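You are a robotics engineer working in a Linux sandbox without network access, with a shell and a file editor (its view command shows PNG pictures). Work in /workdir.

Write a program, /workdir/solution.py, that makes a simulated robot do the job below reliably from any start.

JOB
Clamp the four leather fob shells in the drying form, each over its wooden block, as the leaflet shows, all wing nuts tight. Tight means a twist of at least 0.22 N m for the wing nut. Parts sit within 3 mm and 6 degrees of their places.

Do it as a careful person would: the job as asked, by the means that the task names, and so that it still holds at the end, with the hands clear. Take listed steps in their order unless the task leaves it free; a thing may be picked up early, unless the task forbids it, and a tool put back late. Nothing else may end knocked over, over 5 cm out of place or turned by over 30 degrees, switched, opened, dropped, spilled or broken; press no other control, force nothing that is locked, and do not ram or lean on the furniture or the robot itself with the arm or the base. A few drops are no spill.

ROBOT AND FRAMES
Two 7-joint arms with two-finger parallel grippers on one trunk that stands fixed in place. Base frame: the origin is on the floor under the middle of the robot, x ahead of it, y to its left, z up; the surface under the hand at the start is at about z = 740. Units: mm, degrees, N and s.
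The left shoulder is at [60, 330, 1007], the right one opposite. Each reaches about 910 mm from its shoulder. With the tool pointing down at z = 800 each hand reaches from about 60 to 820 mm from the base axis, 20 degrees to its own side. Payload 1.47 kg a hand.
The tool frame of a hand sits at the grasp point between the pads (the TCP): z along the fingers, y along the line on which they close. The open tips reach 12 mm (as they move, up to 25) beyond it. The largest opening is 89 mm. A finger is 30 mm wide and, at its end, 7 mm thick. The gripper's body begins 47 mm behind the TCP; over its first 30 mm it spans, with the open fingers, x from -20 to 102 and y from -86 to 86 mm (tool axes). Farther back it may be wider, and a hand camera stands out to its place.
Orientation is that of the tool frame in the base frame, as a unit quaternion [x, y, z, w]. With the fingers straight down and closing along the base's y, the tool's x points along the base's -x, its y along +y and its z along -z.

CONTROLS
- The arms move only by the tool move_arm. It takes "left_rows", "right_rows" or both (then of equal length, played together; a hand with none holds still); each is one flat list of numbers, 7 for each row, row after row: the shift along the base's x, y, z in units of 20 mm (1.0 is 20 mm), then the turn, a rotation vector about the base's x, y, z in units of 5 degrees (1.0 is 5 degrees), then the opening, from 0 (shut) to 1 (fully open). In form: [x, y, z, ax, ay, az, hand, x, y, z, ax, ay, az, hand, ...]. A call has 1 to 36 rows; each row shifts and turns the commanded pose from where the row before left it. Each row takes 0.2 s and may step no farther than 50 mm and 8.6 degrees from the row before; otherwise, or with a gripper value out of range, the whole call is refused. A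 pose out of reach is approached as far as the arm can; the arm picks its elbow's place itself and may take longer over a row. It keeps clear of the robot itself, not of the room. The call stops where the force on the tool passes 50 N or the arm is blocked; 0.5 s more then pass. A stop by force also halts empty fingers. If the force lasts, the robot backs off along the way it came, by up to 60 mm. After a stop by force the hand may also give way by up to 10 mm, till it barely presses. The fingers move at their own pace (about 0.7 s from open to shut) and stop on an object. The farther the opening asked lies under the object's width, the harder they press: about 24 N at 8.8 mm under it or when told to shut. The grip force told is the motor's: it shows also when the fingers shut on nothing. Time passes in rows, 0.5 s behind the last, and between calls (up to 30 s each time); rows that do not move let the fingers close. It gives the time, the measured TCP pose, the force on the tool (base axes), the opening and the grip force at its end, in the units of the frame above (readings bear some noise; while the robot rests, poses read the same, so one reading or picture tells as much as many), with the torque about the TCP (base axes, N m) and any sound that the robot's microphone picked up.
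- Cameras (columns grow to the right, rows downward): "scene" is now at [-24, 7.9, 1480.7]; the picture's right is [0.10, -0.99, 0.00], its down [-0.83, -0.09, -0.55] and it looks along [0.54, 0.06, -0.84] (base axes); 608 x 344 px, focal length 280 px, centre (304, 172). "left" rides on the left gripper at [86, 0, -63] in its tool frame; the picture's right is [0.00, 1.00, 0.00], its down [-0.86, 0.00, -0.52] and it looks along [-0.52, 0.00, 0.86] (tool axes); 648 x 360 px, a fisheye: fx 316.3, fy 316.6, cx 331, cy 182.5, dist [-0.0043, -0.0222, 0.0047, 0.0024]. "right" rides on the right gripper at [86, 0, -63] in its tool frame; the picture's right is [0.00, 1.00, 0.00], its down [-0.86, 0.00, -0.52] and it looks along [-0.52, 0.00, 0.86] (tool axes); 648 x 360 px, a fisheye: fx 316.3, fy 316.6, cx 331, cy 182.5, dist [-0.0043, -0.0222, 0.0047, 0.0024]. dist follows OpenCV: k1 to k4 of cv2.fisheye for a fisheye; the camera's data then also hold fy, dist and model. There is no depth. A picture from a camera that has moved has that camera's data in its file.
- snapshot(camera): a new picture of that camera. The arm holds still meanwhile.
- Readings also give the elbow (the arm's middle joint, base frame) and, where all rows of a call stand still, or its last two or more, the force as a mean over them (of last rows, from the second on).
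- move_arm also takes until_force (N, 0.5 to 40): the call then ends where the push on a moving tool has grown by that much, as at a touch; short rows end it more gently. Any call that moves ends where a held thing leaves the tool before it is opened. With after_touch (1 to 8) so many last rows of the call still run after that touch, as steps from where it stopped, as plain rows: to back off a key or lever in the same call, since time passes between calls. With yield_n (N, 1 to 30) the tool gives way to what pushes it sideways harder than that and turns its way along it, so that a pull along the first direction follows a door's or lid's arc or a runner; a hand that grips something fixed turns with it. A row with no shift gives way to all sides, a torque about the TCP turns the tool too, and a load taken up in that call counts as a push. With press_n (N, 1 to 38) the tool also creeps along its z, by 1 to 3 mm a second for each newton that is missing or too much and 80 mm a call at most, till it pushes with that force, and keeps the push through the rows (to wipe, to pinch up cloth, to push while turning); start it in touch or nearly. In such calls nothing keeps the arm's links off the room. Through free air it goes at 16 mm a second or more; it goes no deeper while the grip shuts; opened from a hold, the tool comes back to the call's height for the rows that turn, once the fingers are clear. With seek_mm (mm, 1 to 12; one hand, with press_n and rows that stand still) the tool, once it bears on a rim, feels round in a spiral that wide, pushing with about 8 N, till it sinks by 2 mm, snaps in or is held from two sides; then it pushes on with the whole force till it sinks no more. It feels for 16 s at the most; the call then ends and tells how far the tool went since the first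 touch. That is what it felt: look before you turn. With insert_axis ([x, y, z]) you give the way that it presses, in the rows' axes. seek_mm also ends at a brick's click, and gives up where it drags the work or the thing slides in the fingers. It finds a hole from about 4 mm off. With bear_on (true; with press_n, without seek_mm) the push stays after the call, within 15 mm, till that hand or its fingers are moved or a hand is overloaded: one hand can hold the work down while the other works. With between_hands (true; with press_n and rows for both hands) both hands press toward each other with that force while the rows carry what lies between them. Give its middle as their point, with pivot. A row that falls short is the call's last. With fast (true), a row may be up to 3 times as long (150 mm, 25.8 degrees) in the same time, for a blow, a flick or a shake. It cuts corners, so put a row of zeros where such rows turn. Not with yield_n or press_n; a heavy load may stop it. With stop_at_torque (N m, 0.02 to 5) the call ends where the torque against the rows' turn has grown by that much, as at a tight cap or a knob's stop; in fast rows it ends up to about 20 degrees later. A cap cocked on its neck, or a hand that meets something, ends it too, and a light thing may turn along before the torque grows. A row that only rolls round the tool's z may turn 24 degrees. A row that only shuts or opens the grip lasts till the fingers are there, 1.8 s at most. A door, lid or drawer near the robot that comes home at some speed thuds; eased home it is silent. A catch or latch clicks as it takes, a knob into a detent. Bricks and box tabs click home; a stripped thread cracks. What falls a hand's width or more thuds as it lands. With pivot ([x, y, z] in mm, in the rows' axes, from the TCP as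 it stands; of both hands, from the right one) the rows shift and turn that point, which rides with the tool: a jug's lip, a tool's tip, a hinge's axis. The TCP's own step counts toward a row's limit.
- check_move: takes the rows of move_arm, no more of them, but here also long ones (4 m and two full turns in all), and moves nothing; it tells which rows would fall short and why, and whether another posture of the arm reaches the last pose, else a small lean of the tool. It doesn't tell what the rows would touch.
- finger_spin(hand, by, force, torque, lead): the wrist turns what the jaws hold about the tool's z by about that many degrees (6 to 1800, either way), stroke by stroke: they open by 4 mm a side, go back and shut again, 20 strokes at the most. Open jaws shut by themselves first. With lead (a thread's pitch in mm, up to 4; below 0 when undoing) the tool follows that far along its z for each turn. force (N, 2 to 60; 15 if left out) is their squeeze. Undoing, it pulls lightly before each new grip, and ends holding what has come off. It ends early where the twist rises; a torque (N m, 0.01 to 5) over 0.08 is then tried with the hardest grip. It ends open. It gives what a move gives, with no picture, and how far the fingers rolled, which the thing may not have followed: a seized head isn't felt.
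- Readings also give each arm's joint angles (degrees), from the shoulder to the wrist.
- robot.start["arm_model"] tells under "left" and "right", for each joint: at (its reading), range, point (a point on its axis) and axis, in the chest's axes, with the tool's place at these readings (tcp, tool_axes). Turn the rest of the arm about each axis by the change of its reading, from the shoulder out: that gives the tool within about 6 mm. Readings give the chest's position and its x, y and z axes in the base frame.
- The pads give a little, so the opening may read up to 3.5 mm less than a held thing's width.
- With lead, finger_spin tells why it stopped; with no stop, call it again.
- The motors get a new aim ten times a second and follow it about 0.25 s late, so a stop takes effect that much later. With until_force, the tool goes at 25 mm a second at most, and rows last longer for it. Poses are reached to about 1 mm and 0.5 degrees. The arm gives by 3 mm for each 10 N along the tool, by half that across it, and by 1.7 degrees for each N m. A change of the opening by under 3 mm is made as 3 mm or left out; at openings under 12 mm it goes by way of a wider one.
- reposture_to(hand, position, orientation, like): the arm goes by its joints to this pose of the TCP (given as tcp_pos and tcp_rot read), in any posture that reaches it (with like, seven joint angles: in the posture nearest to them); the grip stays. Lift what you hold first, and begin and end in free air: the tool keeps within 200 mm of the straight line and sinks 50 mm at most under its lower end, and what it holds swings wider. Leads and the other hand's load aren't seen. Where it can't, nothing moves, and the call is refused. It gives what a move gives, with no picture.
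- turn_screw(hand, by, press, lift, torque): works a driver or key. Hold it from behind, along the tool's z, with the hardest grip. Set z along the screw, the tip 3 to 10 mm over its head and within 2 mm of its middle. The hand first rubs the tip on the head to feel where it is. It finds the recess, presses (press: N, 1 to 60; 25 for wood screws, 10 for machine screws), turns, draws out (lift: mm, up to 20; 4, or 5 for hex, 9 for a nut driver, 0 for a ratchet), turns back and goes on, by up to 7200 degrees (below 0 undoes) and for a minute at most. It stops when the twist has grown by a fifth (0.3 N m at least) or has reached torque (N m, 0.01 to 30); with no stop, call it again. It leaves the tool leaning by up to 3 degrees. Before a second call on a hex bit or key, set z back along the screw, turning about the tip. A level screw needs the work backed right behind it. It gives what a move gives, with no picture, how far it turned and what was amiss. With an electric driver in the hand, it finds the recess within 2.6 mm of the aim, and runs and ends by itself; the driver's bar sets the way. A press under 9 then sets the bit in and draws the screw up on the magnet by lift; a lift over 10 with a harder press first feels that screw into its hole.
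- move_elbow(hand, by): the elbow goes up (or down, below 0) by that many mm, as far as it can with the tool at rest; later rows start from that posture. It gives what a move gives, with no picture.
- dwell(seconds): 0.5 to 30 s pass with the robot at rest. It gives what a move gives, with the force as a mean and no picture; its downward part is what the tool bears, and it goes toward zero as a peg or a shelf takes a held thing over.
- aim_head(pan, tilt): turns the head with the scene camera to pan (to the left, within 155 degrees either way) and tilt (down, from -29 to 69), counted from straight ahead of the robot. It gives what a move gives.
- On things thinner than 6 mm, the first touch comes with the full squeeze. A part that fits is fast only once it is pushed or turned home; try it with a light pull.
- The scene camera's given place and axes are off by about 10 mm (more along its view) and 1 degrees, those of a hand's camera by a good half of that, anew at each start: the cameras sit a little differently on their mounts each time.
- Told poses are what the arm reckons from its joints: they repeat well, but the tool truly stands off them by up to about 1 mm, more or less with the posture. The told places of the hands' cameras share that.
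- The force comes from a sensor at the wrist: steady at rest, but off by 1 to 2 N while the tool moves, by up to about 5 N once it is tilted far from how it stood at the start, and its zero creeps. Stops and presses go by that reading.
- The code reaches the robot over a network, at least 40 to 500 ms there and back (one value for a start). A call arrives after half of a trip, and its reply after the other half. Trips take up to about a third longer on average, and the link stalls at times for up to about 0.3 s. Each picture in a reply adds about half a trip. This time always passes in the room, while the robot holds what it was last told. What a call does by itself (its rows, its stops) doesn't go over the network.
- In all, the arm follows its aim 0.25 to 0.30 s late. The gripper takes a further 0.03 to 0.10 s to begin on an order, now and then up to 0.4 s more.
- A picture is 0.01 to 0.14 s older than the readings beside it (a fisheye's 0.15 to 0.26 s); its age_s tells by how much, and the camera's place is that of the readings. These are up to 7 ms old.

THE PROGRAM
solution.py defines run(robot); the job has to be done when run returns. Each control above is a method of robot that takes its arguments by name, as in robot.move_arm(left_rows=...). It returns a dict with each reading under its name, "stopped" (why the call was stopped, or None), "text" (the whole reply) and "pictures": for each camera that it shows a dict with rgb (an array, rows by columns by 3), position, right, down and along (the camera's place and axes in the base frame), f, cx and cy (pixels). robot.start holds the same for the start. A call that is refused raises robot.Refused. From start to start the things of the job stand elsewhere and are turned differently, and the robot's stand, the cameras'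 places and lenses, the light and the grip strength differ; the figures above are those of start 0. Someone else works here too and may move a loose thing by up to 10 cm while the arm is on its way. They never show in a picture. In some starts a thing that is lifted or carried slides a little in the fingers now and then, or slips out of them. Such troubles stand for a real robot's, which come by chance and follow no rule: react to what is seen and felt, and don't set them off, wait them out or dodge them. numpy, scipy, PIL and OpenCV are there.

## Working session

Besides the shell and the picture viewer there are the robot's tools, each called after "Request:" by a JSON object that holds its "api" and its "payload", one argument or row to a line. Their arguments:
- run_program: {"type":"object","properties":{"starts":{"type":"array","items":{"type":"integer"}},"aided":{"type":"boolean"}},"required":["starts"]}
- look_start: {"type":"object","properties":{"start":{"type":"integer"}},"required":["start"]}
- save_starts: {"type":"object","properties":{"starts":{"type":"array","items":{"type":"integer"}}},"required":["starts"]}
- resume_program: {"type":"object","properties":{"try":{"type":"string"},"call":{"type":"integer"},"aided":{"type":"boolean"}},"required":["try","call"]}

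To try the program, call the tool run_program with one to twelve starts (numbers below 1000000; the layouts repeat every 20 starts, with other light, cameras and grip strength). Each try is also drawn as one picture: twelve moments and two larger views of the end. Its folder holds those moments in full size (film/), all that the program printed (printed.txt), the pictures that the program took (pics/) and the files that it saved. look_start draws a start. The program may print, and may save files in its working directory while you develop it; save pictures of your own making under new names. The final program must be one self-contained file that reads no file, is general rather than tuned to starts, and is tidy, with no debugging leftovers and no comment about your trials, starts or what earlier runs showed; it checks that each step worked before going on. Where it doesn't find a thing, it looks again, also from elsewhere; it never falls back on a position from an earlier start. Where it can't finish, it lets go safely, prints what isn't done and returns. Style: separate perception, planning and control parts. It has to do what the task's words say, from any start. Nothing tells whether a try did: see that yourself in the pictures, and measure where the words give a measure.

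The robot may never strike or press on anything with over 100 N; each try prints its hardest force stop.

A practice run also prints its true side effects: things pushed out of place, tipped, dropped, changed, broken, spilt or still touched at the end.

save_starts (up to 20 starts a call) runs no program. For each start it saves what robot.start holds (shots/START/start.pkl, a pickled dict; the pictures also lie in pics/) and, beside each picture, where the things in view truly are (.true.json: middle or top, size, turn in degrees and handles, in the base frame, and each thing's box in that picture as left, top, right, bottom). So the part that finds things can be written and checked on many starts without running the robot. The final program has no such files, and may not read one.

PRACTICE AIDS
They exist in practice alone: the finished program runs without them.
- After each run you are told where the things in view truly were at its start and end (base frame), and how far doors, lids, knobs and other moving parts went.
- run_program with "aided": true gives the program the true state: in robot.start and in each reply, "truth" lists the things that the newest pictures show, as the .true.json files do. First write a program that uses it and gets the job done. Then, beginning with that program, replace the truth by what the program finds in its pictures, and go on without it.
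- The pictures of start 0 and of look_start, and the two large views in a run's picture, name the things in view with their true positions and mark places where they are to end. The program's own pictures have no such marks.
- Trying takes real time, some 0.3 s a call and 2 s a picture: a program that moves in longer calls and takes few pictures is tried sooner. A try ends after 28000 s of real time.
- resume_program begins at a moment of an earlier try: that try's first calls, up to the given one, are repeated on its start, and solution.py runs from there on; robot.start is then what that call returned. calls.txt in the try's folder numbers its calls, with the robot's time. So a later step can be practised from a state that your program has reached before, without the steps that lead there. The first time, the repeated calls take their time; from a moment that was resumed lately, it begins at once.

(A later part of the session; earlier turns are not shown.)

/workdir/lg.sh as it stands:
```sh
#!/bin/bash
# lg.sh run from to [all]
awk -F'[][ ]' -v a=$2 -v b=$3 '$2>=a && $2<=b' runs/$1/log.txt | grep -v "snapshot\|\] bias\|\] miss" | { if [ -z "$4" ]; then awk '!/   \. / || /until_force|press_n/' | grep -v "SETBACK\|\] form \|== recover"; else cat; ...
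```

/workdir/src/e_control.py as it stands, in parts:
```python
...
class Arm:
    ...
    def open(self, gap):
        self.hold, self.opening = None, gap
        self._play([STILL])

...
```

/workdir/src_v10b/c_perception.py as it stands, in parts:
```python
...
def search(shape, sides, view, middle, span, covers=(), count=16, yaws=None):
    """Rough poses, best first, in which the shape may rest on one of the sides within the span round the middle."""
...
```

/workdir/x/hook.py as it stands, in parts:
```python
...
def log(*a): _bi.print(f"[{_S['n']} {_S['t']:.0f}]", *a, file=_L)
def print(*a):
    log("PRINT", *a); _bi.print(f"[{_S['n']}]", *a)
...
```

```bash
cd /workdir && W=230 ./lg.sh 026_start2001 108 200 | cut -c1-230 | head -120; grep -n "passed its limit" runs/026_start2001/log.txt | cut -c1-400
```

```text
[109 205] . move_arm l 6 {'until_force': 2.5} [ 516.3 -146.3 785.4] tw -39.6 ln 0.2 gap 32.4 F [0.0, -0.3, 0.4] TOUCH
[110 205] held [ 0.3 -0. -0.3 -0.1 -0. -0. ] q0.95 d0.96 v0.66 [ 516.8 -146.7 765.1] 
[110 205] lower True [ 0.2 -1. 1. -0.2 -0.1 -0.1]
[113 208] home True square block [ 0.5 0. 0.5 0.1 0.4 -0. ] m0.95 
[113 208] == install oval block [-44. 34.]
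[113 208] == examine oval block [-44. 34.]
[113 208] grasp right [343.1 151.4 777.2] tw 25 ln 1 cr 0.4 w 34.8/51 cost 4.7 det 0
[121 220] identify oval block c[343.9 160.1 756.1] yaw 84.5 tilt 1.2 q0.97 d0.98 v1.00 -> oval block c[343.3 160.8 752.1] yaw 84.2 tilt 0.6 q0.77 d0.96 v1.00 
[121 220] == take
[124 232] . move_arm r 6 {'until_force': 5} [344.1 160.4 774.3] tw -65.6 ln 28.8 gap 72.8 F [-0.1, 0.3, 0.0] 
[128 239] PRINT Trying again, as the oval block slipped out of the fingers.
[130 242] == survey [ 661.6 -433.2 880.7]
[132 244] spot oval block [ 691. -297. 748.] t11 m0.68; oval block [ 492. -451. 762.] t83 m0.60
[132 244] == examine oval block [-44. 34.]
[132 244] PRINT Trying again, as the oval block is out of reach.
[134 248] == survey [ 660.9 -430.1 953. ]
[136 250] spot oval block [ 690. -299. 749.] t12 m0.73; oval block [ 492. -449. 762.] t92 m0.59
[136 250] == examine oval block [-44. 34.]
[136 250] PRINT Trying again, as the oval block is out of reach.
[138 254] == survey [ 661.8 -426.9 952.5]
[140 255] spot oval block [ 690. -300. 748.] t178 m0.85; oval block [ 491. -449. 762.] t88 m0.60; oval block [ 449. -332. 759.] t87 m0.50
[140 255] == examine oval block [-44. 34.]
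[140 255] PRINT Trying again, as the oval block is out of reach.
[142 260] == survey [ 662. -423.5 953.3]
[144 261] spot oval block [ 691. -297. 748.] t14 m0.76; oval block [ 492. -450. 762.] t87 m0.65
[144 261] == examine oval block [-44. 34.]
[144 261] grasp right [ 491.2 -443.6 766.6] tw 105 ln 6 cr 1.4 w 57.0/73 cost 78.9 det 1
[149 270] identify oval block c[ 491.7 -449.7 762.3] yaw -179.6 tilt 87.5 q0.71 d0.80 v1.00 -> None 
[149 270] == survey [ 491.7 -449.7 762.3]
[152 281] spot oval block [ 503. -430. 763.] t93 m0.56; oval block [ 503. -346. 759.] t86 m0.53; oval block [ 417. -430. 758.] t90 m0.47
[152 281] == examine oval block [-44. 34.]
[152 281] grasp right [ 509. -429. 767.2] tw 12 ln 7 cr 2.1 w 57.0/73 cost 187.8 det 3
[156 287] identify oval block c[ 502.7 -429.6 762.6] yaw 89.5 tilt 93.5 q0.61 d0.80 v1.00 -> oval block c[ 509.4 -429.2 757.5] yaw -99.5 tilt 113.8 q0.60 d0.80 v1.00 
[156 287] grasp right [ 510. -407.3 764.5] tw 100 ln 0 cr 16.4 w 25.5/41 cost 209.1 det 3
[156 287] == take
[159 300] . move_arm r 16 {'until_force': 5} [ 508.7 -405.5 769.3] tw 99.9 ln 0.2 gap 42.0 F [-0.4, 0.6, 0.5] TOUCH
[161 303] PRINT Trying again, as the fingers closed to 0 mm, not 25 mm.
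[163 305] == survey [ 509. -406.4 816. ]
[166 312] spot oval block [ 508. -347. 763.] t90 m0.59; oval block [ 509. -427. 759.] t89 m0.58; oval block [ 289. -339. 757.] t102 m0.58; oval block [ 431. -432. 761.] t86 m0.48
[166 312] == examine oval block [-44. 34.]
[166 312] grasp right [ 514.1 -346.5 767.3] tw 3 ln 4 cr 1.2 w 57.0/73 cost 186.6 det 3
[170 318] identify oval block c[ 508.5 -346.9 762.7] yaw 90.5 tilt 90.2 q0.65 d0.80 v1.00 -> washer c[ 481. -339.6 756.6] yaw 32.6 tilt 1.8 q0.82 d0.81 v1.00 
[170 318] == survey [ 508.5 -346.9 762.7]
[172 326] spot oval block [ 689. -298. 749.] t175 m0.80; oval block [ 507. -342. 766.] t90 m0.60; oval block [ 314. -324. 764.] t78 m0.58; oval block [ 352. -337. 759.] t83 m0.54; oval block [ 391. -325. 762.] t98 m0.54; oval bloc
[172 326] == examine oval block [-44. 34.]
[172 326] grasp right [ 336.6 -321.8 772.1] tw 4 ln 0 cr 6.2 w 19.0/35 cost 205.7 det 3
[176 333] identify oval block c[ 314.3 -323.9 764.5] yaw 8.7 tilt 78.0 q0.63 d0.80 v1.00 -> washer c[ 352. -340. 755.2] yaw -71.8 tilt 4.2 q0.88 d0.93 v1.00 
[176 333] == survey [ 314.3 -323.9 764.5]
[179 343] spot oval block [ 270. -341. 765.] t96 m0.61; oval block [ 465. -320. 762.] t96 m0.54; oval block [ 349. -321. 762.] t95 m0.54; oval block [ 302. -322. 763.] t96 m0.52; oval block [ 426. -321. 762.] t93 m0.51
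[179 343] == examine oval block [-44. 34.]
[179 343] PRINT Trying again, as the oval block is out of reach.
[181 347] == survey [ 314.6 -320.4 952.8]
[183 348] spot oval block [ 465. -320. 762.] t95 m0.58; oval block [ 289. -321. 761.] t94 m0.58; oval block [ 344. -321. 761.] t94 m0.55; oval block [ 274. -419. 765.] t87 m0.52; oval block [ 427. -321. 763.] t92 m0.49; oval block
[183 348] == examine oval block [-44. 34.]
[183 348] grasp right [ 475.6 -316.5 810.6] tw -92 ln 20 cr 2.8 DRAG [31.8 31.8 0. ]
[187 353] identify oval block c[ 464.9 -320. 762.3] yaw 174.0 tilt 95.2 q0.63 d0.80 v1.00 -> washer c[ 479.7 -340.6 756.4] yaw -89.6 tilt 1.6 q0.88 d0.96 v1.00 
[187 353] == survey [ 464.9 -320. 762.3]
[189 360] spot oval block [ 690. -298. 748.] t178 m0.90; oval block [ 484. -320. 760.] t92 m0.59; oval block [ 305. -321. 760.] t96 m0.57; oval block [ 501. -348. 766.] t87 m0.56; oval block [ 417. -335. 759.] t82 m0.46; oval bloc
[189 360] == examine oval block [-44. 34.]
[189 360] PRINT Trying again, as the oval block is out of reach.
[191 364] == survey [ 464.7 -316.9 953.4]
[193 366] spot oval block [ 690. -299. 749.] t9 m0.69; oval block [ 305. -321. 760.] t94 m0.57; oval block [ 501. -350. 764.] t88 m0.55; oval block [ 352. -335. 760.] t93 m0.53; oval block [ 482. -321. 763.] t92 m0.52; oval block 
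[193 366] == examine oval block [-44. 34.]
[193 366] grasp right [ 509.2 -449.4 768.4] tw -75 ln 0 cr 2.2 w 14.4/30 cost 193.6 det 3
[197 371] identify oval block c[ 509.2 -426.9 759.2] yaw 90.2 tilt 89.2 q0.63 d0.80 v1.00 -> oval block c[ 472.6 -454.2 764.8] yaw 174.7 tilt 72.2 q0.58 d0.80 v1.00 
[197 371] == survey [ 501.1 -402.4 756.7]
[199 378] spot oval block [ 289. -339. 760.] t93 m0.62; oval block [ 507. -428. 762.] t89 m0.60; oval block [ 503. -359. 764.] t76 m0.53; oval block [ 429. -432. 759.] t83 m0.49; oval block [ 419. -342. 761.] t89 m0.48
[199 378] == examine oval block [-44. 34.]
[199 378] grasp right [ 506.9 -405.4 771.3] tw 99 ln 0 cr 0.0 w 14.4/30 cost 218.5 det 3
63:[46 105]    . move_arm l 2 {'press_n': 4} [292.   13.4 775.4] tw 60.0 ln 0.1 gap 2.0 F [-0.1, -0.1, 0.0] T [0.03, 0.01, 0.0] q [ 55   8  -1 145   0  28  60] el [ 113  257 1291] sw -0 stopped in row 2 (left hand): the force on the tool passed its limit at 50 N (the readings are from after the 
```

View /workdir/runs/026_start2001/film.png

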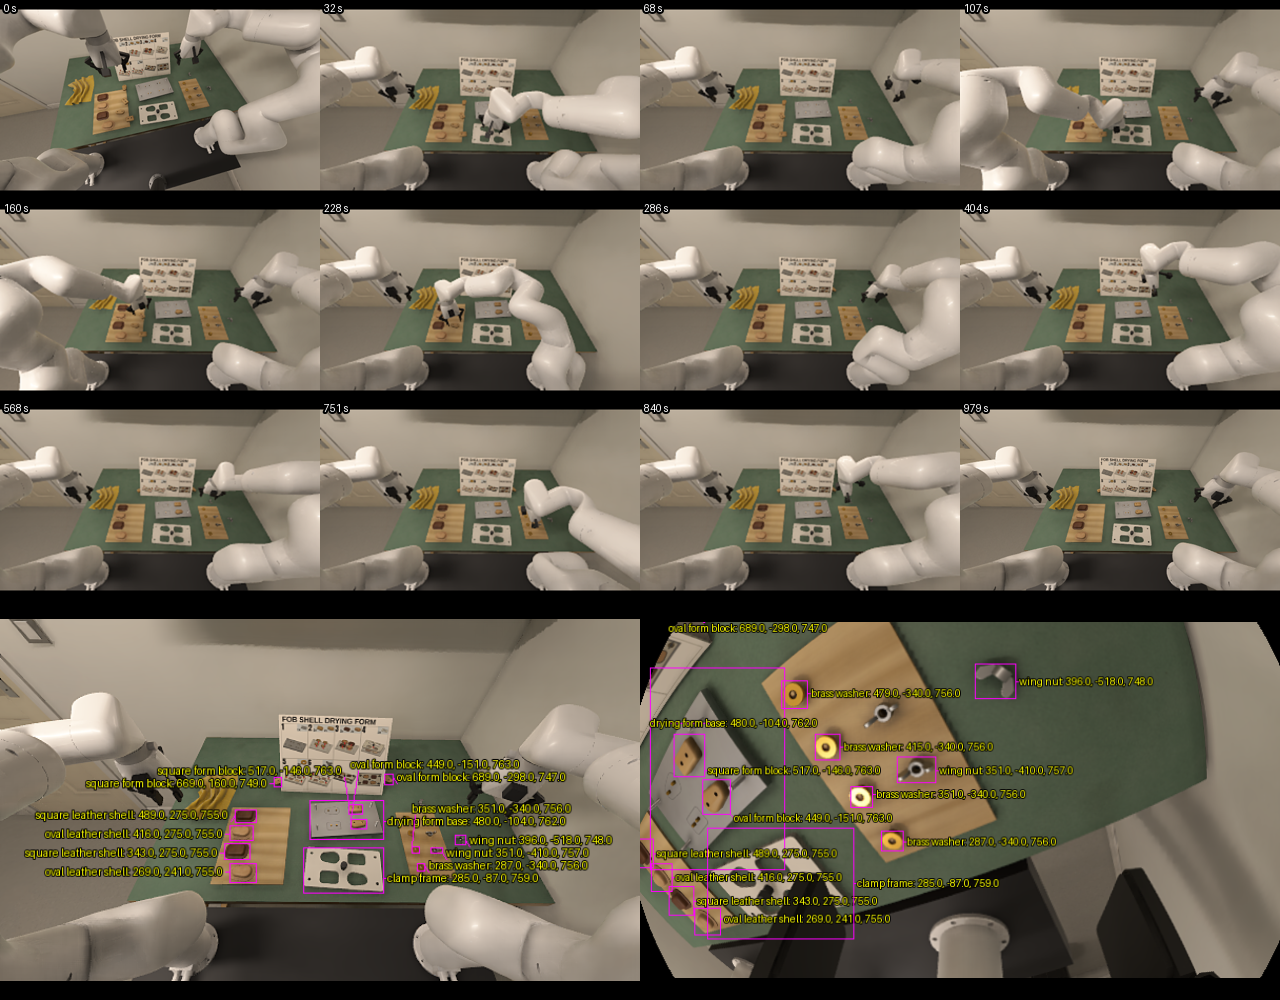

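```bash
cd /workdir && for f in runs/026_*/log.txt; do echo "## $f"; grep -B6 "\] touch " $f | grep -v "miss\|snapshot\|calibrate" | sed -E 's/ T \[.*sw -?[0-9]+//' | cut -c1-230; done
```

```text
## runs/026_start2001/log.txt
[17 36]    . move_arm r 9  [291.   12.5 787.1] tw 59.8 ln 0.1 gap 5.6 F [0.0, 0.1, -0.1] 
[18 39]    . move_arm r 15 {'until_force': 4} [291.1  14.2 774.3] tw 59.8 ln 0.3 gap 5.6 F [-0.4, -1.0, 3.4] stopped in row 11 (right hand): the force on the tool changed by as much as was asked; the commanded pose now 
[19 40]    . move_arm r 2 {'press_n': 4} [291.4  14.6 774.2] tw 59.8 ln 0.3 gap 6.0 F [-0.7, -1.2, 4.8] 
[20 41]    . move_arm r 3  [290.7  13.5 791.9] tw 59.6 ln 0.3 gap 5.6 F [0.0, 0.0, -0.3] 
[20 41] touch 749.2854049432357
--
[44 101]    . move_arm l 9  [290.5  14.1 788.6] tw 60.1 ln 0.1 gap 5.2 F [0.0, -0.3, 0.4] 
[45 104]    . move_arm l 15 {'until_force': 4} [292.4  12.8 775. ] tw 60.0 ln 0.1 gap 5.2 F [0.3, -0.6, 0.5] stopped in row 13 (left hand): the force on the tool changed by as much as was asked; the commanded pose now l
[46 105]    . move_arm l 2 {'press_n': 4} [292.   13.4 775.4] tw 60.0 ln 0.1 gap 2.0 F [-0.1, -0.1, 0.0] stopped in row 2 (left hand): the force on the tool passed its limit at 50 N (the readings are from after the 
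[47 106]    . move_arm l 3  [292.2  13.9 795.1] tw 59.9 ln 0.1 gap 4.0 F [0.1, -0.4, 0.1] 
[47 106] touch 751.3848548200889
## runs/026_start2003/log.txt
[17 37]    . move_arm r 11  [392.9 -40.5 787.3] tw 60.0 ln 0.0 gap 5.3 F [0.2, 0.1, 0.3] 
[18 40]    . move_arm r 15 {'until_force': 4} [393.4 -40.2 774.6] tw 60.0 ln 0.2 gap 4.3 F [0.2, 0.4, 0.3] stopped in row 11 (right hand): the force on the tool changed by as much as was asked; the commanded pose now 
[19 41]    . move_arm r 2 {'press_n': 4} [393.6 -40.3 774.5] tw 60.1 ln 0.2 gap 4.3 F [-0.2, -1.4, 6.4] 
[20 43]    . move_arm r 3  [392.9 -40.5 792.1] tw 60.0 ln 0.2 gap 4.3 F [0.1, 0.1, -0.3] 
[20 43] touch 749.689629983836
--
[43 102]    . move_arm l 11  [394.4 -38.4 787.6] tw 60.1 ln 0.3 gap 5.3 F [-0.6, 0.1, 0.0] 
[44 105]    . move_arm l 15 {'until_force': 4} [394.8 -39.4 774.6] tw 60.1 ln 0.2 gap 5.3 F [-0.2, -0.4, 0.7] stopped in row 12 (left hand): the force on the tool changed by as much as was asked; the commanded pose now l
[45 106]    . move_arm l 2 {'press_n': 4} [394.7 -39.3 774.5] tw 60.0 ln 0.3 gap 4.7 F [-1.1, -0.5, 4.1] 
[46 107]    . move_arm l 3  [394.5 -38.7 792.6] tw 60.1 ln 0.2 gap 5.3 F [-0.6, -0.3, 0.3] 
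[46 107] touch 750.3369593690234
## runs/026_start2011/log.txt
[17 42]    . move_arm r 11  [300.9 -17.6 787.3] tw 60.0 ln 0.2 gap 5.5 F [-0.1, 0.1, 0.1] 
[18 45]    . move_arm r 15 {'until_force': 4} [301.2 -16.  774.6] tw 59.9 ln 0.1 gap 0.0 F [-0.1, 0.2, -0.1] stopped in row 12 (right hand): the force on the tool changed by as much as was asked; the commanded pose now 
[19 47]    . move_arm r 2 {'press_n': 4} [301.8 -15.6 774.7] tw 60.0 ln 0.1 gap 4.0 F [0.8, 0.8, 4.3] 
[20 48]    . move_arm r 3  [300.6 -16.1 792.1] tw 59.8 ln 0.1 gap 4.4 F [-0.2, 0.1, -0.1] 
[20 48] touch 750.1577458553414
--
[76 188]    . move_arm l 11  [303.5 -22.5 789.9] tw 59.8 ln 0.3 gap 5.5 F [0.0, -0.4, -0.2] 
[77 191]    . move_arm l 16 {'until_force': 4} [303.2 -22.5 774.7] tw 59.9 ln 0.4 gap 5.5 F [-0.2, -0.3, -0.2] stopped in row 13 (left hand): the force on the tool changed by as much as was asked; the commanded pose now l
[78 193]    . move_arm l 2 {'press_n': 4} [303.3 -22.8 774.5] tw 59.9 ln 0.3 gap 6.1 F [-1.7, 1.8, 7.2] 
[79 194]    . move_arm l 3  [303.3 -21.9 791.6] tw 59.8 ln 0.4 gap 5.5 F [-0.1, -0.2, -0.3] 
[79 194] touch 750.0825975586126
## runs/026_start2018/log.txt
[16 37]    . move_arm r 9  [345.8  92.  787.9] tw 60.4 ln 0.3 gap 5.1 F [0.0, 0.0, 0.2] 
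[17 40]    . move_arm r 15 {'until_force': 4} [346.3  92.2 775. ] tw 60.4 ln 0.3 gap 5.1 F [0.1, 0.1, 0.7] stopped in row 12 (right hand): the force on the tool changed by as much as was asked; the commanded pose now 
[18 41]    . move_arm r 2 {'press_n': 4} [346.3  92.4 774.6] tw 60.4 ln 0.3 gap 5.8 F [-1.1, -2.0, 6.1] 
[19 43]    . move_arm r 3  [345.7  92.2 791.8] tw 60.3 ln 0.3 gap 5.1 F [0.1, -0.1, -0.1] 
[19 43] touch 749.2211952104383
--
[42 102]    . move_arm l 9  [345.9  93.7 788. ] tw 60.2 ln 0.2 gap 5.8 F [0.0, 0.1, 0.1] 
[43 105]    . move_arm l 15 {'until_force': 4} [346.4  93.4 773.8] tw 60.2 ln 0.2 gap 3.5 F [-0.1, -0.1, 0.0] stopped in row 12 (left hand): the force on the tool changed by as much as was asked; the commanded pose now l
[44 107]    . move_arm l 2 {'press_n': 4} [347.7  91.5 773.6] tw 60.2 ln 0.6 gap 3.5 F [-0.4, -1.7, 6.3] 
[45 108]    . move_arm l 3  [345.9  93.3 790.1] tw 60.1 ln 0.2 gap 3.8 F [-0.1, -0.1, -0.1] 
[45 108] touch 749.7676786077855
```

```bash
cd /workdir && for r in 022 023 024 025; do for f in runs/${r}_*/log.txt; do grep -B5 "\] touch " $f | grep "until_force\|press_n\|touch " | sed -E 's/ T \[.*sw -?[0-9]+//; s/tw .* gap/gap/; s/stopped in row [0-9]+ \((left|right) hand\): the force on the tool//; s/changed by as much.*//' | cut -c1-150 | tr '\n' '|' | sed -E 's/\[[0-9]+ [0-9]+\] +//g; s/\. move_arm//g; s/\{.until_force.: 4\}/feel/g; s/\{.press_n.: 4\}/press/g'; echo; done; done | cut -c1-420 | head -50
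```

```text
 r 8 feel [ 481.5 -134.4  774.2] gap 0.0 F [-0.3, -0.2, 0.2]  | r 2 press [ 481.8 -134.1  774.2] gap 0.0 F [-2.5, -1.1, 6.5] |touch 749.0017034707753| l 8 feel [493.9  68.  774.3] gap 0.0 F [-0.3, -0.2, 0.3]  | l 2 press [494.5  67.8 774.1] gap 0.0 F [-2.1, 1.2, 5.8] |touch 750.4202547708687|
 r 8 feel [423.   -8.3 774.1] gap 0.0 F [0.3, -0.6, 0.1]  | r 2 press [423.2  -7.9 774. ] gap 0.0 F [-1.3, -1.5, 6.2] |touch 749.2779565116439| l 8 feel [424.2  -6.2 774.2] gap 0.0 F [0.2, -0.1, 0.3]  | l 2 press [424.2  -6.3 774.2] gap 0.0 F [-1.2, 1.3, 4.4] |touch 750.5587250846796|
 r 8 feel [344.9  21.  773.9] gap 0.0 F [0.3, -0.2, 0.8]  | r 2 press [344.9  21.1 773.9] gap 0.0 F [-1.4, -2.2, 7.2] |touch 749.2674251082583| l 8 feel [344.7  21.5 774.1] gap 0.0 F [0.4, 0.3, 0.6]  | l 2 press [344.8  21.5 774.1] gap 0.0 F [-1.1, 2.4, 7.1] |touch 750.3613693305986|
 r 8 feel [391.8 -40.7 774.2] gap 0.0 F [-0.3, -0.1, 0.7]  | r 2 press [392.  -40.4 774.2] gap 0.0 F [-2.1, -1.8, 7.2] |touch 749.4964069579898| l 8 feel [392.8 -40.  774.6] gap 0.0 F [0.0, 0.6, 0.6]  | l 2 press [392.7 -40.  774.5] gap 0.0 F [-0.6, -0.4, 3.8] |touch 750.9471672035568|
 r 8 feel [425.4  -4.6 774.5] gap 0.0 F [0.0, 0.0, 0.5]  | r 2 press [425.5  -4.5 774.4] gap 0.0 F [-1.8, -1.7, 6.3] |touch 749.5128789610972| l 8 feel [425.4  -5.  774.7] gap 0.0 F [0.6, -0.3, 0.1]  | l 2 press [425.5  -5.2 774.3] gap 0.0 F [-1.3, 1.4, 6.3] |touch 750.3062349713168|
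 r 8 feel [332.8 -52.4 774.2] gap 0.0 F [0.2, -0.4, 0.8]  | r 2 press [332.8 -52.4 774.2] gap 0.0 F [-1.2, -1.5, 5.0] |touch 749.4321605263889| l 8 feel [369.8 -50.9 774.6] gap 0.0 F [0.3, 0.4, 0.2]  | l 2 press [370.  -51.1 774.6] gap 0.0 F [-0.4, 1.4, 4.3] |touch 750.852039621298|
 r 8 feel [ 382.  -123.4  773.8] gap 0.0 F [0.2, 0.2, 0.6]  | r 2 press [ 382.  -123.4  773.8] gap 0.0 F [-1.5, -0.9, 5.1] |touch 748.8965492732452| l 8 feel [389.7  80.3 774.1] gap 0.0 F [-0.1, 0.1, -0.1]  | l 2 press [389.8  80.2 774.1] gap 0.0 F [-0.8, 1.1, 4.6] |touch 750.4848231682272|
 r 8 feel [423.7  -6.9 774. ] gap 0.0 F [0.5, 0.0, 0.0]  | r 2 press [424.2  -6.6 774. ] gap 0.0 F [-1.3, -1.8, 5.7] |touch 749.30095758904| l 8 feel [424.6  -7.  774.3] gap 0.0 F [0.0, 0.3, 0.7]  | l 2 press [424.7  -7.  774.3] gap 0.0 F [-1.1, 1.3, 4.4] |touch 750.5352584614101|
 r 8 feel [364.6  52.  774.4] gap 0.0 F [-0.4, 0.1, 0.5]  | r 2 press [364.9  51.9 774.4] gap 0.0 F [-0.6, -1.2, 3.7] |touch 749.510140539869| l 8 feel [366.3  52.5 774.4] gap 0.0 F [-0.4, -0.2, 0.7]  | l 2 press [366.5  52.2 774.3] gap 0.0 F [-0.8, 1.6, 6.3] |touch 750.4917530512823|
 r 8 feel [347.   92.3 774.5] gap 0.0 F [0.0, -0.5, 0.8]  | r 2 press [346.7  92.4 774.4] gap 0.0 F [-1.6, -2.5, 6.4] |touch 749.2773933026971| l 8 feel [346.7  93.1 773.9] gap 0.0 F [-0.2, 0.3, 0.8]  | l 2 press [346.9  93.  773.8] gap 0.0 F [-1.6, 1.2, 5.5] |touch 749.861886183715|
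 r 7 feel [276.5 143.7 774.3] gap 0.0 F [-0.1, -0.5, 0.6]  | r 2 press [276.6 143.9 774.3] gap 0.0 F [-0.6, -1.7, 4.3] |touch 749.2999752328752| l 8 feel [300.3 -55.5 774. ] gap 0.0 F [0.5, 0.4, -0.2]  | l 2 press [300.5 -55.3 773.9] gap 0.0 F [-0.9, 0.6, 4.2] |touch 750.2531284878522|
 r 8 feel [333.1 -52.  774. ] gap 0.0 F [0.1, 0.0, 0.0]  | r 2 press [333.1 -52.  773.9] gap 0.0 F [-2.5, -0.7, 7.9] |touch 749.1867669326804| l 8 feel [332.7 -52.1 773.9] gap 0.0 F [-0.1, 0.0, 0.2]  | l 2 press [332.9 -52.9 774. ] gap 0.0 F [-1.3, 1.9, 6.8] |touch 750.3840290994743|
 r 8 feel [289.4  12.1 773.7] gap 0.0 F [-0.1, -0.1, 0.5]  | r 2 press [289.9  12.4 773.6] gap 0.0 F [-2.1, -1.1, 5.4] |touch 748.6827296331468| l 8 feel [290.8  12.1 774.6] gap 0.0 F [0.0, 0.0, 0.1]  | l 2 press [290.9  12.  774.5] gap 0.0 F [-0.9, 1.4, 5.0] |touch 750.6666598114199|
 r 8 feel [277.4 144.  773.9] gap 0.0 F [0.3, 0.3, 0.2]  | r 2 press [277.4 144.2 773.9] gap 0.0 F [-1.3, -2.0, 5.9] |touch 749.1583408216981| l 8 feel [299.8 -57.3 774.1] gap 0.0 F [0.3, -0.2, 0.6]  | l 2 press [299.8 -57.3 774. ] gap 0.0 F [-0.7, 1.7, 5.2] |touch 750.1840885735934|
 r 8 feel [368.1 -32.8 774.1] gap 0.0 F [0.1, -0.1, 0.2]  | r 2 press [368.2 -32.6 774. ] gap 0.0 F [-1.3, -1.6, 5.3] |touch 749.0129339881129| l 8 feel [367.8 -32.2 774.3] gap 0.0 F [0.3, 0.2, 0.1]  | l 2 press [368.3 -32.7 774.3] gap 0.0 F [-1.5, 2.4, 7.1] |touch 750.6145041024573|
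 r 8 feel [301.3 -16.5 774.5] gap 0.0 F [-0.4, 0.2, -0.1]  | r 2 press [301.5 -16.2 774.4] gap 0.0 F [-2.4, -0.2, 7.3] |touch 749.5447670824112| l 8 feel [301.2 -16.8 774.2] gap 0.0 F [0.0, -0.5, 0.4]  | l 2 press [301.  -16.5 774.1] gap 0.0 F [-1.2, 1.4, 6.6] |touch 750.2184682228514|
 r 8 feel [423.5  -8.3 773.9] gap 0.0 F [-0.1, -0.1, 0.6]  | r 2 press [423.5  -8.2 773.8] gap 0.0 F [-1.5, -1.3, 4.8] |touch 749.407851394469| l 8 feel [425.1  -7.6 774.3] gap 0.0 F [0.0, 0.5, 0.2]  | l 2 press [424.9  -7.7 774.2] gap 0.0 F [0.4, 1.4, 3.5] |touch 750.666511605715|
 r 8 feel [391.9 -40.4 774.2] gap 0.0 F [0.0, 0.0, 0.3]  | r 2 press [392.  -40.2 774.1] gap 0.0 F [-1.4, -1.2, 5.4] |touch 749.3485952623123| l 8 feel [392.9 -40.5 774.4] gap 0.0 F [0.2, 0.3, 0.1]  | l 2 press [393.1 -40.9 774.4] gap 0.0 F [-1.5, 2.1, 5.8] |touch 750.4449751757681|
 r 8 feel [334.8 -18.2 774.4] gap 0.0 F [0.1, 0.1, -0.1]  | r 2 press [334.6 -18.  774.3] gap 0.0 F [0.9, -1.0, 4.0] |touch 749.531217250889| l 8 feel [334.4 -17.5 774.1] gap 0.0 F [-0.1, 0.9, 1.4]  | l 2 press [334.5 -17.7 774. ] gap 0.0 F [-1.1, 2.0, 5.0] |touch 750.4532425450303|
 r 8 feel [404.4 -46.6 773.7] gap 0.0 F [0.1, -0.2, 0.7]  | r 2 press [404.5 -46.4 773.7] gap 0.0 F [-1.2, -1.2, 4.6] |touch 748.8661138543271| l 8 feel [405.  -45.8 774. ] gap 0.0 F [-1.1, 1.1, 3.5]  | l 2 press [405.2 -46.  774. ] gap 0.0 F [-1.1, 1.1, 4.5] |touch 750.1766756901966|
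 r 8 feel [316.7 -30.1 774.3] gap 0.0 F [0.0, -0.3, 1.1]  | r 2 press [317.  -29.9 774.2] gap 0.0 F [-1.9, -0.7, 7.3] |touch 749.4970560662902| l 8 feel [318.2 -30.4 774.6] gap 0.0 F [-0.4, -0.5, 0.0]  | l 2 press [318.4 -30.4 774.6] gap 0.0 F [-2.1, 1.8, 8.0] |touch 750.6203158451291|
 r 7 feel [404.5 -46.3 774.4] gap 0.0 F [-0.2, -0.3, 0.7]  | r 2 press [404.7 -46.1 774.4] gap 0.0 F [-1.4, -1.3, 5.0] |touch 749.6366038924585| l 8 feel [406.3 -46.3 774.7] gap 0.0 F [0.5, -0.7, 0.1]  | l 2 press [406.1 -46.5 773.8] gap 0.0 F [-1.0, 0.8, 4.0] |touch 750.0321217708898|
 r 8 feel [367.1 -33.  774. ] gap 0.0 F [-0.2, -0.1, 0.3]  | r 2 press [367.4 -32.7 773.9] gap 0.0 F [-1.9, -1.9, 7.1] |touch 749.0144640939907| l 8 feel [368.9 -32.4 774.1] gap 0.0 F [-0.2, 0.0, 0.1]  | l 2 press [369.2 -32.7 774. ] gap 0.0 F [-1.5, 1.9, 6.0] |touch 750.0738096799474|
 r 8 feel [342.5  74.6 774.3] gap 0.0 F [-0.1, -0.1, 0.3]  | r 2 press [342.5  74.7 774.3] gap 0.0 F [-1.5, -2.3, 6.3] |touch 749.5853773491665| l 8 feel [342.9  75.4 774.6] gap 0.0 F [0.2, -0.5, 0.2]  | l 2 press [342.9  75.3 774.5] gap 0.0 F [-0.2, -0.2, 3.1] |touch 750.760492132717|
 r 8 feel [341.8  75.5 774.4] gap 0.0 F [0.0, 0.4, 0.1]  | r 2 press [342.1  76.  774.3] gap 0.0 F [-0.1, -1.6, 6.2] |touch 749.6286358104301| l 8 feel [343.9  76.5 774.2] gap 0.0 F [-0.2, 0.3, 3.1]  | l 2 press [344.2  76.2 774.2] gap 0.0 F [0.7, 1.6, 4.4] |touch 750.5913550750527|
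 r 8 feel [292.2  13.9 773.8] gap 0.0 F [0.2, 0.2, -0.1]  | r 2 press [292.3  14.1 773.7] gap 0.0 F [-1.7, -0.7, 6.4] |touch 749.1808072925556| l 8 feel [291.2  12.5 774.7] gap 0.0 F [-0.1, -0.1, 0.9]  | l 2 press [291.4  12.8 774.7] gap 0.0 F [-0.5, -0.9, 5.2] |touch 750.795591014016|
 r 8 feel [277.7 144.7 774.4] gap 0.0 F [-0.1, 0.0, 0.2]  | r 2 press [277.6 144.7 774.4] gap 0.0 F [-0.6, -1.4, 5.8] |touch 749.5916499235702| l 8 feel [300.  -54.9 774.5] gap 0.0 F [-0.2, 0.9, 3.5]  | l 2 press [300.3 -55.3 774.4] gap 0.0 F [-0.8, 2.3, 7.2] |touch 750.6913823009808|
 r 8 feel [392.5 -40.2 774.2] gap 0.0 F [0.0, 0.1, 0.5]  | r 2 press [392.5 -40.  774.1] gap 0.0 F [-1.3, -1.0, 5.1] |touch 749.1203031369729| l 8 feel [394.3 -39.5 774. ] gap 0.0 F [-0.2, 0.0, 0.6]  | l 2 press [394.5 -39.7 773.9] gap 0.0 F [-1.2, 1.3, 4.4] |touch 750.1076633802463|
 r 8 feel [426.7  -5.2 774.4] gap 0.0 F [0.1, -0.3, 0.4]  | r 2 press [426.9  -5.3 774.4] gap 0.0 F [-1.1, -1.3, 4.6] |touch 749.73464437235| l 8 feel [426.   -5.  774.1] gap 0.0 F [0.0, -0.6, -0.1]  | l 2 press [426.2  -5.3 774. ] gap 0.0 F [-0.8, 0.0, 3.9] |touch 750.0085154830718|
 r 8 feel [ 482.1 -132.8  773.9] gap 0.0 F [0.2, -0.1, 0.2]  | r 2 press [ 482.4 -132.6  773.9] gap 0.0 F [-1.7, -0.8, 6.2] |touch 747.7983670323891| l 8 feel [494.1  67.7 774.3] gap 0.0 F [0.0, -0.1, 0.2]  | l 2 press [494.1  67.8 774.2] gap 0.0 F [-1.0, 0.6, 4.1] |touch 750.1319883082514|
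 r 8 feel [317.3 -31.2 774.2] gap 0.0 F [0.1, 0.3, -0.1]  | r 2 press [317.3 -31.  774.1] gap 0.0 F [-1.5, -1.2, 5.3] |touch 749.4118969776571| l 8 feel [318.1 -30.9 774.2] gap 0.0 F [-0.1, 0.1, 0.7]  | l 2 press [318.2 -31.1 774.2] gap 0.0 F [-1.2, 1.6, 4.9] |touch 750.3072776671291|
 r 8 feel [403.4 -46.  774.5] gap 0.0 F [0.1, 0.2, 0.5]  | r 2 press [403.4 -46.  774.5] gap 0.0 F [-1.3, -0.9, 4.7] |touch 749.6617207679263| r 8 feel [405.4 -45.  774.7] gap 0.0 F [0.2, 0.2, 0.2]  | r 2 press [405.5 -44.8 774.7] gap 0.0 F [-0.8, -0.6, 4.5] |touch 749.730299213329| l 8 feel [405.6 -45.  774.2] gap 0.0 F [0.0, 0.4, 0.5]  | l 2 press [406.  -45.6 774.3] gap 0.0 F [-1.3, 2.0, 6.1] |touch 750.1918126563
 r 8 feel [369.6 -32.7 775. ] gap 0.0 F [-0.6, -0.5, 3.5]  | r 2 press [369.9 -33.4 774.6] gap 0.0 F [0.0, -1.4, 4.4] |touch 750.255744774124| l 8 feel [368.9 -32.1 774.1] gap 0.0 F [0.0, 0.3, 0.4]  | l 2 press [369.1 -32.4 773.9] gap 0.0 F [-0.8, 1.5, 4.7] |touch 750.048880770041|
 r 8 feel [331.7 -53.  774.1] gap 0.0 F [0.3, 0.0, 1.1]  | r 2 press [331.8 -53.1 774.1] gap 0.0 F [-1.4, -1.8, 6.5] |touch 749.2523480953824| l 8 feel [333.3 -52.  774.1] gap 0.0 F [0.2, 0.2, 0.2]  | l 2 press [333.1 -52.8 774.2] gap 0.0 F [-0.4, 0.3, 4.4] |touch 750.2802561458288|
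 r 8 feel [302.2 -16.3 774.5] gap 0.0 F [-0.2, 0.0, 0.3]  | r 2 press [302.4 -16.2 774.4] gap 0.0 F [-1.4, -1.2, 5.3] |touch 749.71619953677| l 8 feel [302.9 -17.  774.4] gap 0.0 F [0.5, 0.0, -0.6]  | l 2 press [302.9 -16.9 774.3] gap 0.0 F [-1.0, 1.9, 7.4] |touch 750.8420382447933|
 r 8 feel [335.2 -19.4 773.7] gap 0.0 F [0.3, 0.3, 0.1]  | r 2 press [335.4 -19.7 773.6] gap 0.0 F [-1.1, -1.5, 7.3] |touch 749.0079583209114| l 8 feel [334.1 -19.  774.1] gap 0.0 F [-0.2, -0.1, 0.3]  | l 2 press [334.4 -20.3 774.2] gap 0.0 F [-1.2, 0.2, 5.1] |touch 750.4481008137652|
 r 8 feel [290.7  14.  773.8] gap 0.0 F [0.0, 0.1, 0.2]  | r 2 press [290.8  14.  773.7] gap 0.0 F [-1.0, 0.1, 4.2] |touch 749.0568362643992| l 8 feel [291.7  13.3 774.5] gap 0.0 F [0.1, -0.4, 0.9]  | l 2 press [291.7  13.3 774.5] gap 0.0 F [-0.8, 1.2, 5.1] |touch 750.8862697209385|
 r 8 feel [345.3  96.3 774.1] gap 0.0 F [0.4, 0.3, 0.6]  | r 2 press [345.4  96.4 774.1] gap 0.0 F [-0.8, -1.4, 4.3] |touch 749.346264744195| l 8 feel [345.6  95.8 774. ] gap 0.0 F [-0.2, 0.1, -0.6]  | l 2 press [346.1  95.5 773.9] gap 0.0 F [-2.2, 2.1, 7.9] |touch 749.8261373613884|
 r 8 feel [403.7 -46.1 774.7] gap 0.0 F [0.3, 0.1, 0.6]  | r 2 press [404.  -45.9 774.6] gap 0.0 F [-0.8, 0.6, 4.5] |touch 749.8912020073623| l 8 feel [406.4 -46.4 774.2] gap 0.0 F [0.3, 0.6, -0.2]  | l 2 press [406.  -46.3 774.2] gap 0.0 F [-1.1, 2.2, 6.0] |touch 750.2559181921677|
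 r 8 feel [ 381.1 -121.8  774. ] gap 0.0 F [-0.2, 0.5, 0.4]  | r 2 press [ 381.4 -121.9  774. ] gap 0.0 F [-2.6, -1.3, 8.3] |touch 749.2290816991108| l 8 feel [390.6  79.8 775.4] gap 6.7 F [0.2, 0.6, 0.4]  passed its limit at 50 N (the readings are from after the| l 2 press [390.6  79.9 774.6] gap 0.0 F [-1.5, 1.6, 5.7] |touch 750.7823235499683|
 r 8 feel [301.5 -16.7 774.3] gap 0.0 F [0.1, -0.1, 0.2]  | r 2 press [301.8 -16.4 774.3] gap 0.0 F [-1.6, -2.2, 8.2] |touch 749.9044232438779| l 8 feel [301.9 -16.5 774. ] gap 0.0 F [-0.1, -0.3, 0.6]  | l 2 press [302.1 -16.5 774. ] gap 0.0 F [-0.7, 0.6, 4.4] |touch 750.0749272469924|
 r 8 feel [344.   21.4 774.7] gap 0.0 F [-0.1, -0.2, 0.7]  | r 2 press [344.1  21.6 774.6] gap 0.0 F [-1.0, -1.3, 4.5] |touch 749.9594204587505| l 8 feel [345.7  21.8 774.3] gap 0.0 F [-0.3, 0.0, 0.9]  | l 2 press [345.7  21.9 774.2] gap 0.0 F [-1.6, 2.0, 6.2] |touch 750.2092420504215|
 r 8 feel [295.4   2.2 774.3] gap 0.0 F [0.2, 0.1, 0.8]  | r 2 press [295.5   2.3 774.3] gap 0.0 F [-1.5, -2.0, 7.8] |touch 749.0862091673043| l 8 feel [297.    2.  774.5] gap 0.0 F [-0.4, 0.8, 1.3]  | l 2 press [297.1   1.6 774.5] gap 0.0 F [-0.9, 1.4, 5.3] |touch 750.7949787161846|
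 r 8 feel [423.5  -8.1 774.2] gap 0.0 F [-0.2, -0.2, 0.9]  | r 2 press [423.6  -8.  774.1] gap 0.0 F [-1.6, -1.3, 4.9] |touch 749.2544984923226| l 8 feel [423.4 139.8 774.8] gap 0.0 F [0.1, 0.3, 0.3]  | l 2 press [423.6 139.7 774.7] gap 0.0 F [-0.7, 0.8, 4.9] |touch 750.4363884624835|
 r 8 feel [364.4  51.8 774.3] gap 0.0 F [0.2, -0.1, 0.4]  | r 2 press [364.7  52.2 774.2] gap 0.0 F [-1.1, -2.3, 6.3] |touch 749.5679608213654| l 8 feel [365.6  52.1 774.5] gap 0.0 F [-0.3, 0.3, 0.4]  | l 2 press [365.6  52.  774.5] gap 0.0 F [-0.5, 2.3, 6.5] |touch 750.7011331127189|
 r 8 feel [334.1 -18.8 773.8] gap 0.0 F [0.0, -0.4, 1.4]  | r 2 press [334.  -18.8 773.8] gap 0.0 F [-1.1, 0.6, 4.3] |touch 749.0324063829854| l 8 feel [334.2 -18.6 774.3] gap 0.0 F [-0.3, -0.1, 1.4]  | l 2 press [333.9 -18.7 774.2] gap 0.0 F [0.0, 0.8, 4.7] |touch 750.6837129212798|
 r 8 feel [321.1 -41.3 774.3] gap 0.0 F [-0.3, -0.3, 0.6]  | r 2 press [321.1 -41.4 774.3] gap 0.0 F [-1.4, 0.5, 4.7] |touch 749.6526170714344| l 7 feel [322.  -42.7 774.8] gap 0.0 F [0.2, -0.4, 0.1]  | l 2 press [322.1 -42.7 774.7] gap 0.0 F [-1.5, 0.6, 6.1] |touch 750.7370706188977|
 r 8 feel [347.3  92.7 774.2] gap 0.0 F [-0.1, 0.1, 0.2]  | r 2 press [347.5  92.9 774.1] gap 0.0 F [-0.6, -0.1, 3.8] |touch 749.4517174304357| l 8 feel [302.2  40.9 773.4] gap 0.0 F [-0.2, 0.1, 0.7]  | l 2 press [302.2  40.9 773.4] gap 0.0 F [-1.5, 1.7, 5.3] |touch 749.2667043006967|
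```

```bash
cd /workdir && cat > t94.py <<'E'
import glob,re,collections,numpy as np
rows=[]
for f in sorted(glob.glob('runs/02[2-6]_*/log.txt')):
    ctx='setup'; prev={}
    for l in open(f):
        m=re.search(r'\] == (\w+)',l)
        if m and m[1] in('take','drag','insert','put_down','screw','wring','draw_base_near','recover','examine'): ctx=m[1]
        m=re.search(r'^\[(\d+) .*\. move_arm (\w) (\d+) (\{.*?\})? ?\[(.*?)\] tw (\S+) ln (\S+) gap (\S+)',l)
        if not m: continue
        gap=float(m[8]); s=m[2]
        if m[4] and ('until_force' in m[4] and 'stopped' in l or 'press_n' in m[4]) and ctx in('setup','take','drag') and s in prev:
            rows.append((f.split('/')[1],int(m[1]),ctx,'press' if 'press_n' in m[4] else 'feel',prev[s],gap,float(m[7]),float(m[5].split()[2]),'limit' in l))
        prev[s]=gap
g=collections.defaultdict(list)
for r in rows: g[(r[2],r[3],'shut' if r[4]<1 else 'narrow' if r[4]<9 else 'wide')].append(r)
for k,v in sorted(g.items()):
    d=np.array([abs(r[5]-r[4]) for r in v]); print(k,len(v),'jumps>1:',(d>1).sum(),'>2:',(d>2).sum(),'>4',(d>4).sum(),'limit',sum(r[8] for r in v))
for r in rows:
    if abs(r[5]-r[4])>1.5: print(r)
E
python3 t94.py | head -80
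```

```text
('drag', 'feel', 'narrow') 11 jumps>1: 5 >2: 2 >4 2 limit 0
('drag', 'feel', 'shut') 235 jumps>1: 0 >2: 0 >4 0 limit 0
('drag', 'press', 'narrow') 9 jumps>1: 3 >2: 2 >4 0 limit 0
('drag', 'press', 'shut') 235 jumps>1: 0 >2: 0 >4 0 limit 0
('drag', 'press', 'wide') 1 jumps>1: 1 >2: 1 >4 1 limit 0
('setup', 'feel', 'narrow') 10 jumps>1: 3 >2: 3 >4 1 limit 0
('setup', 'feel', 'shut') 97 jumps>1: 1 >2: 1 >4 1 limit 1
('setup', 'press', 'narrow') 9 jumps>1: 2 >2: 2 >4 1 limit 1
('setup', 'press', 'shut') 98 jumps>1: 2 >2: 2 >4 0 limit 0
('take', 'feel', 'wide') 85 jumps>1: 0 >2: 0 >4 0 limit 0
('025_start2010', 43, 'setup', 'feel', 0.0, 6.7, 0.3, 775.4, True)
('025_start2010', 44, 'setup', 'press', 6.7, 0.0, 0.2, 774.6, False)
('026_start2001', 46, 'setup', 'press', 5.2, 2.0, 0.1, 775.4, True)
('026_start2003', 742, 'drag', 'feel', 5.3, 9.9, 25.3, 785.5, False)
('026_start2003', 743, 'drag', 'press', 9.9, 4.0, 25.5, 783.7, False)
('026_start2011', 18, 'setup', 'feel', 5.5, 0.0, 0.1, 774.6, False)
('026_start2011', 19, 'setup', 'press', 0.0, 4.0, 0.1, 774.7, False)
('026_start2011', 60, 'setup', 'feel', 4.0, 0.0, 0.2, 774.5, False)
('026_start2011', 61, 'setup', 'press', 0.0, 3.6, 0.3, 774.3, False)
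('026_start2011', 1072, 'drag', 'press', 4.0, 0.0, 0.3, 781.2, False)
('026_start2018', 43, 'setup', 'feel', 5.8, 3.5, 0.2, 773.8, False)
('026_start2018', 630, 'drag', 'feel', 4.5, 0.0, 25.0, 772.4, False)
('026_start2018', 740, 'drag', 'feel', 5.1, 3.5, 20.0, 784.8, False)
('026_start2018', 741, 'drag', 'press', 3.5, 0.0, 19.8, 778.7, False)
```

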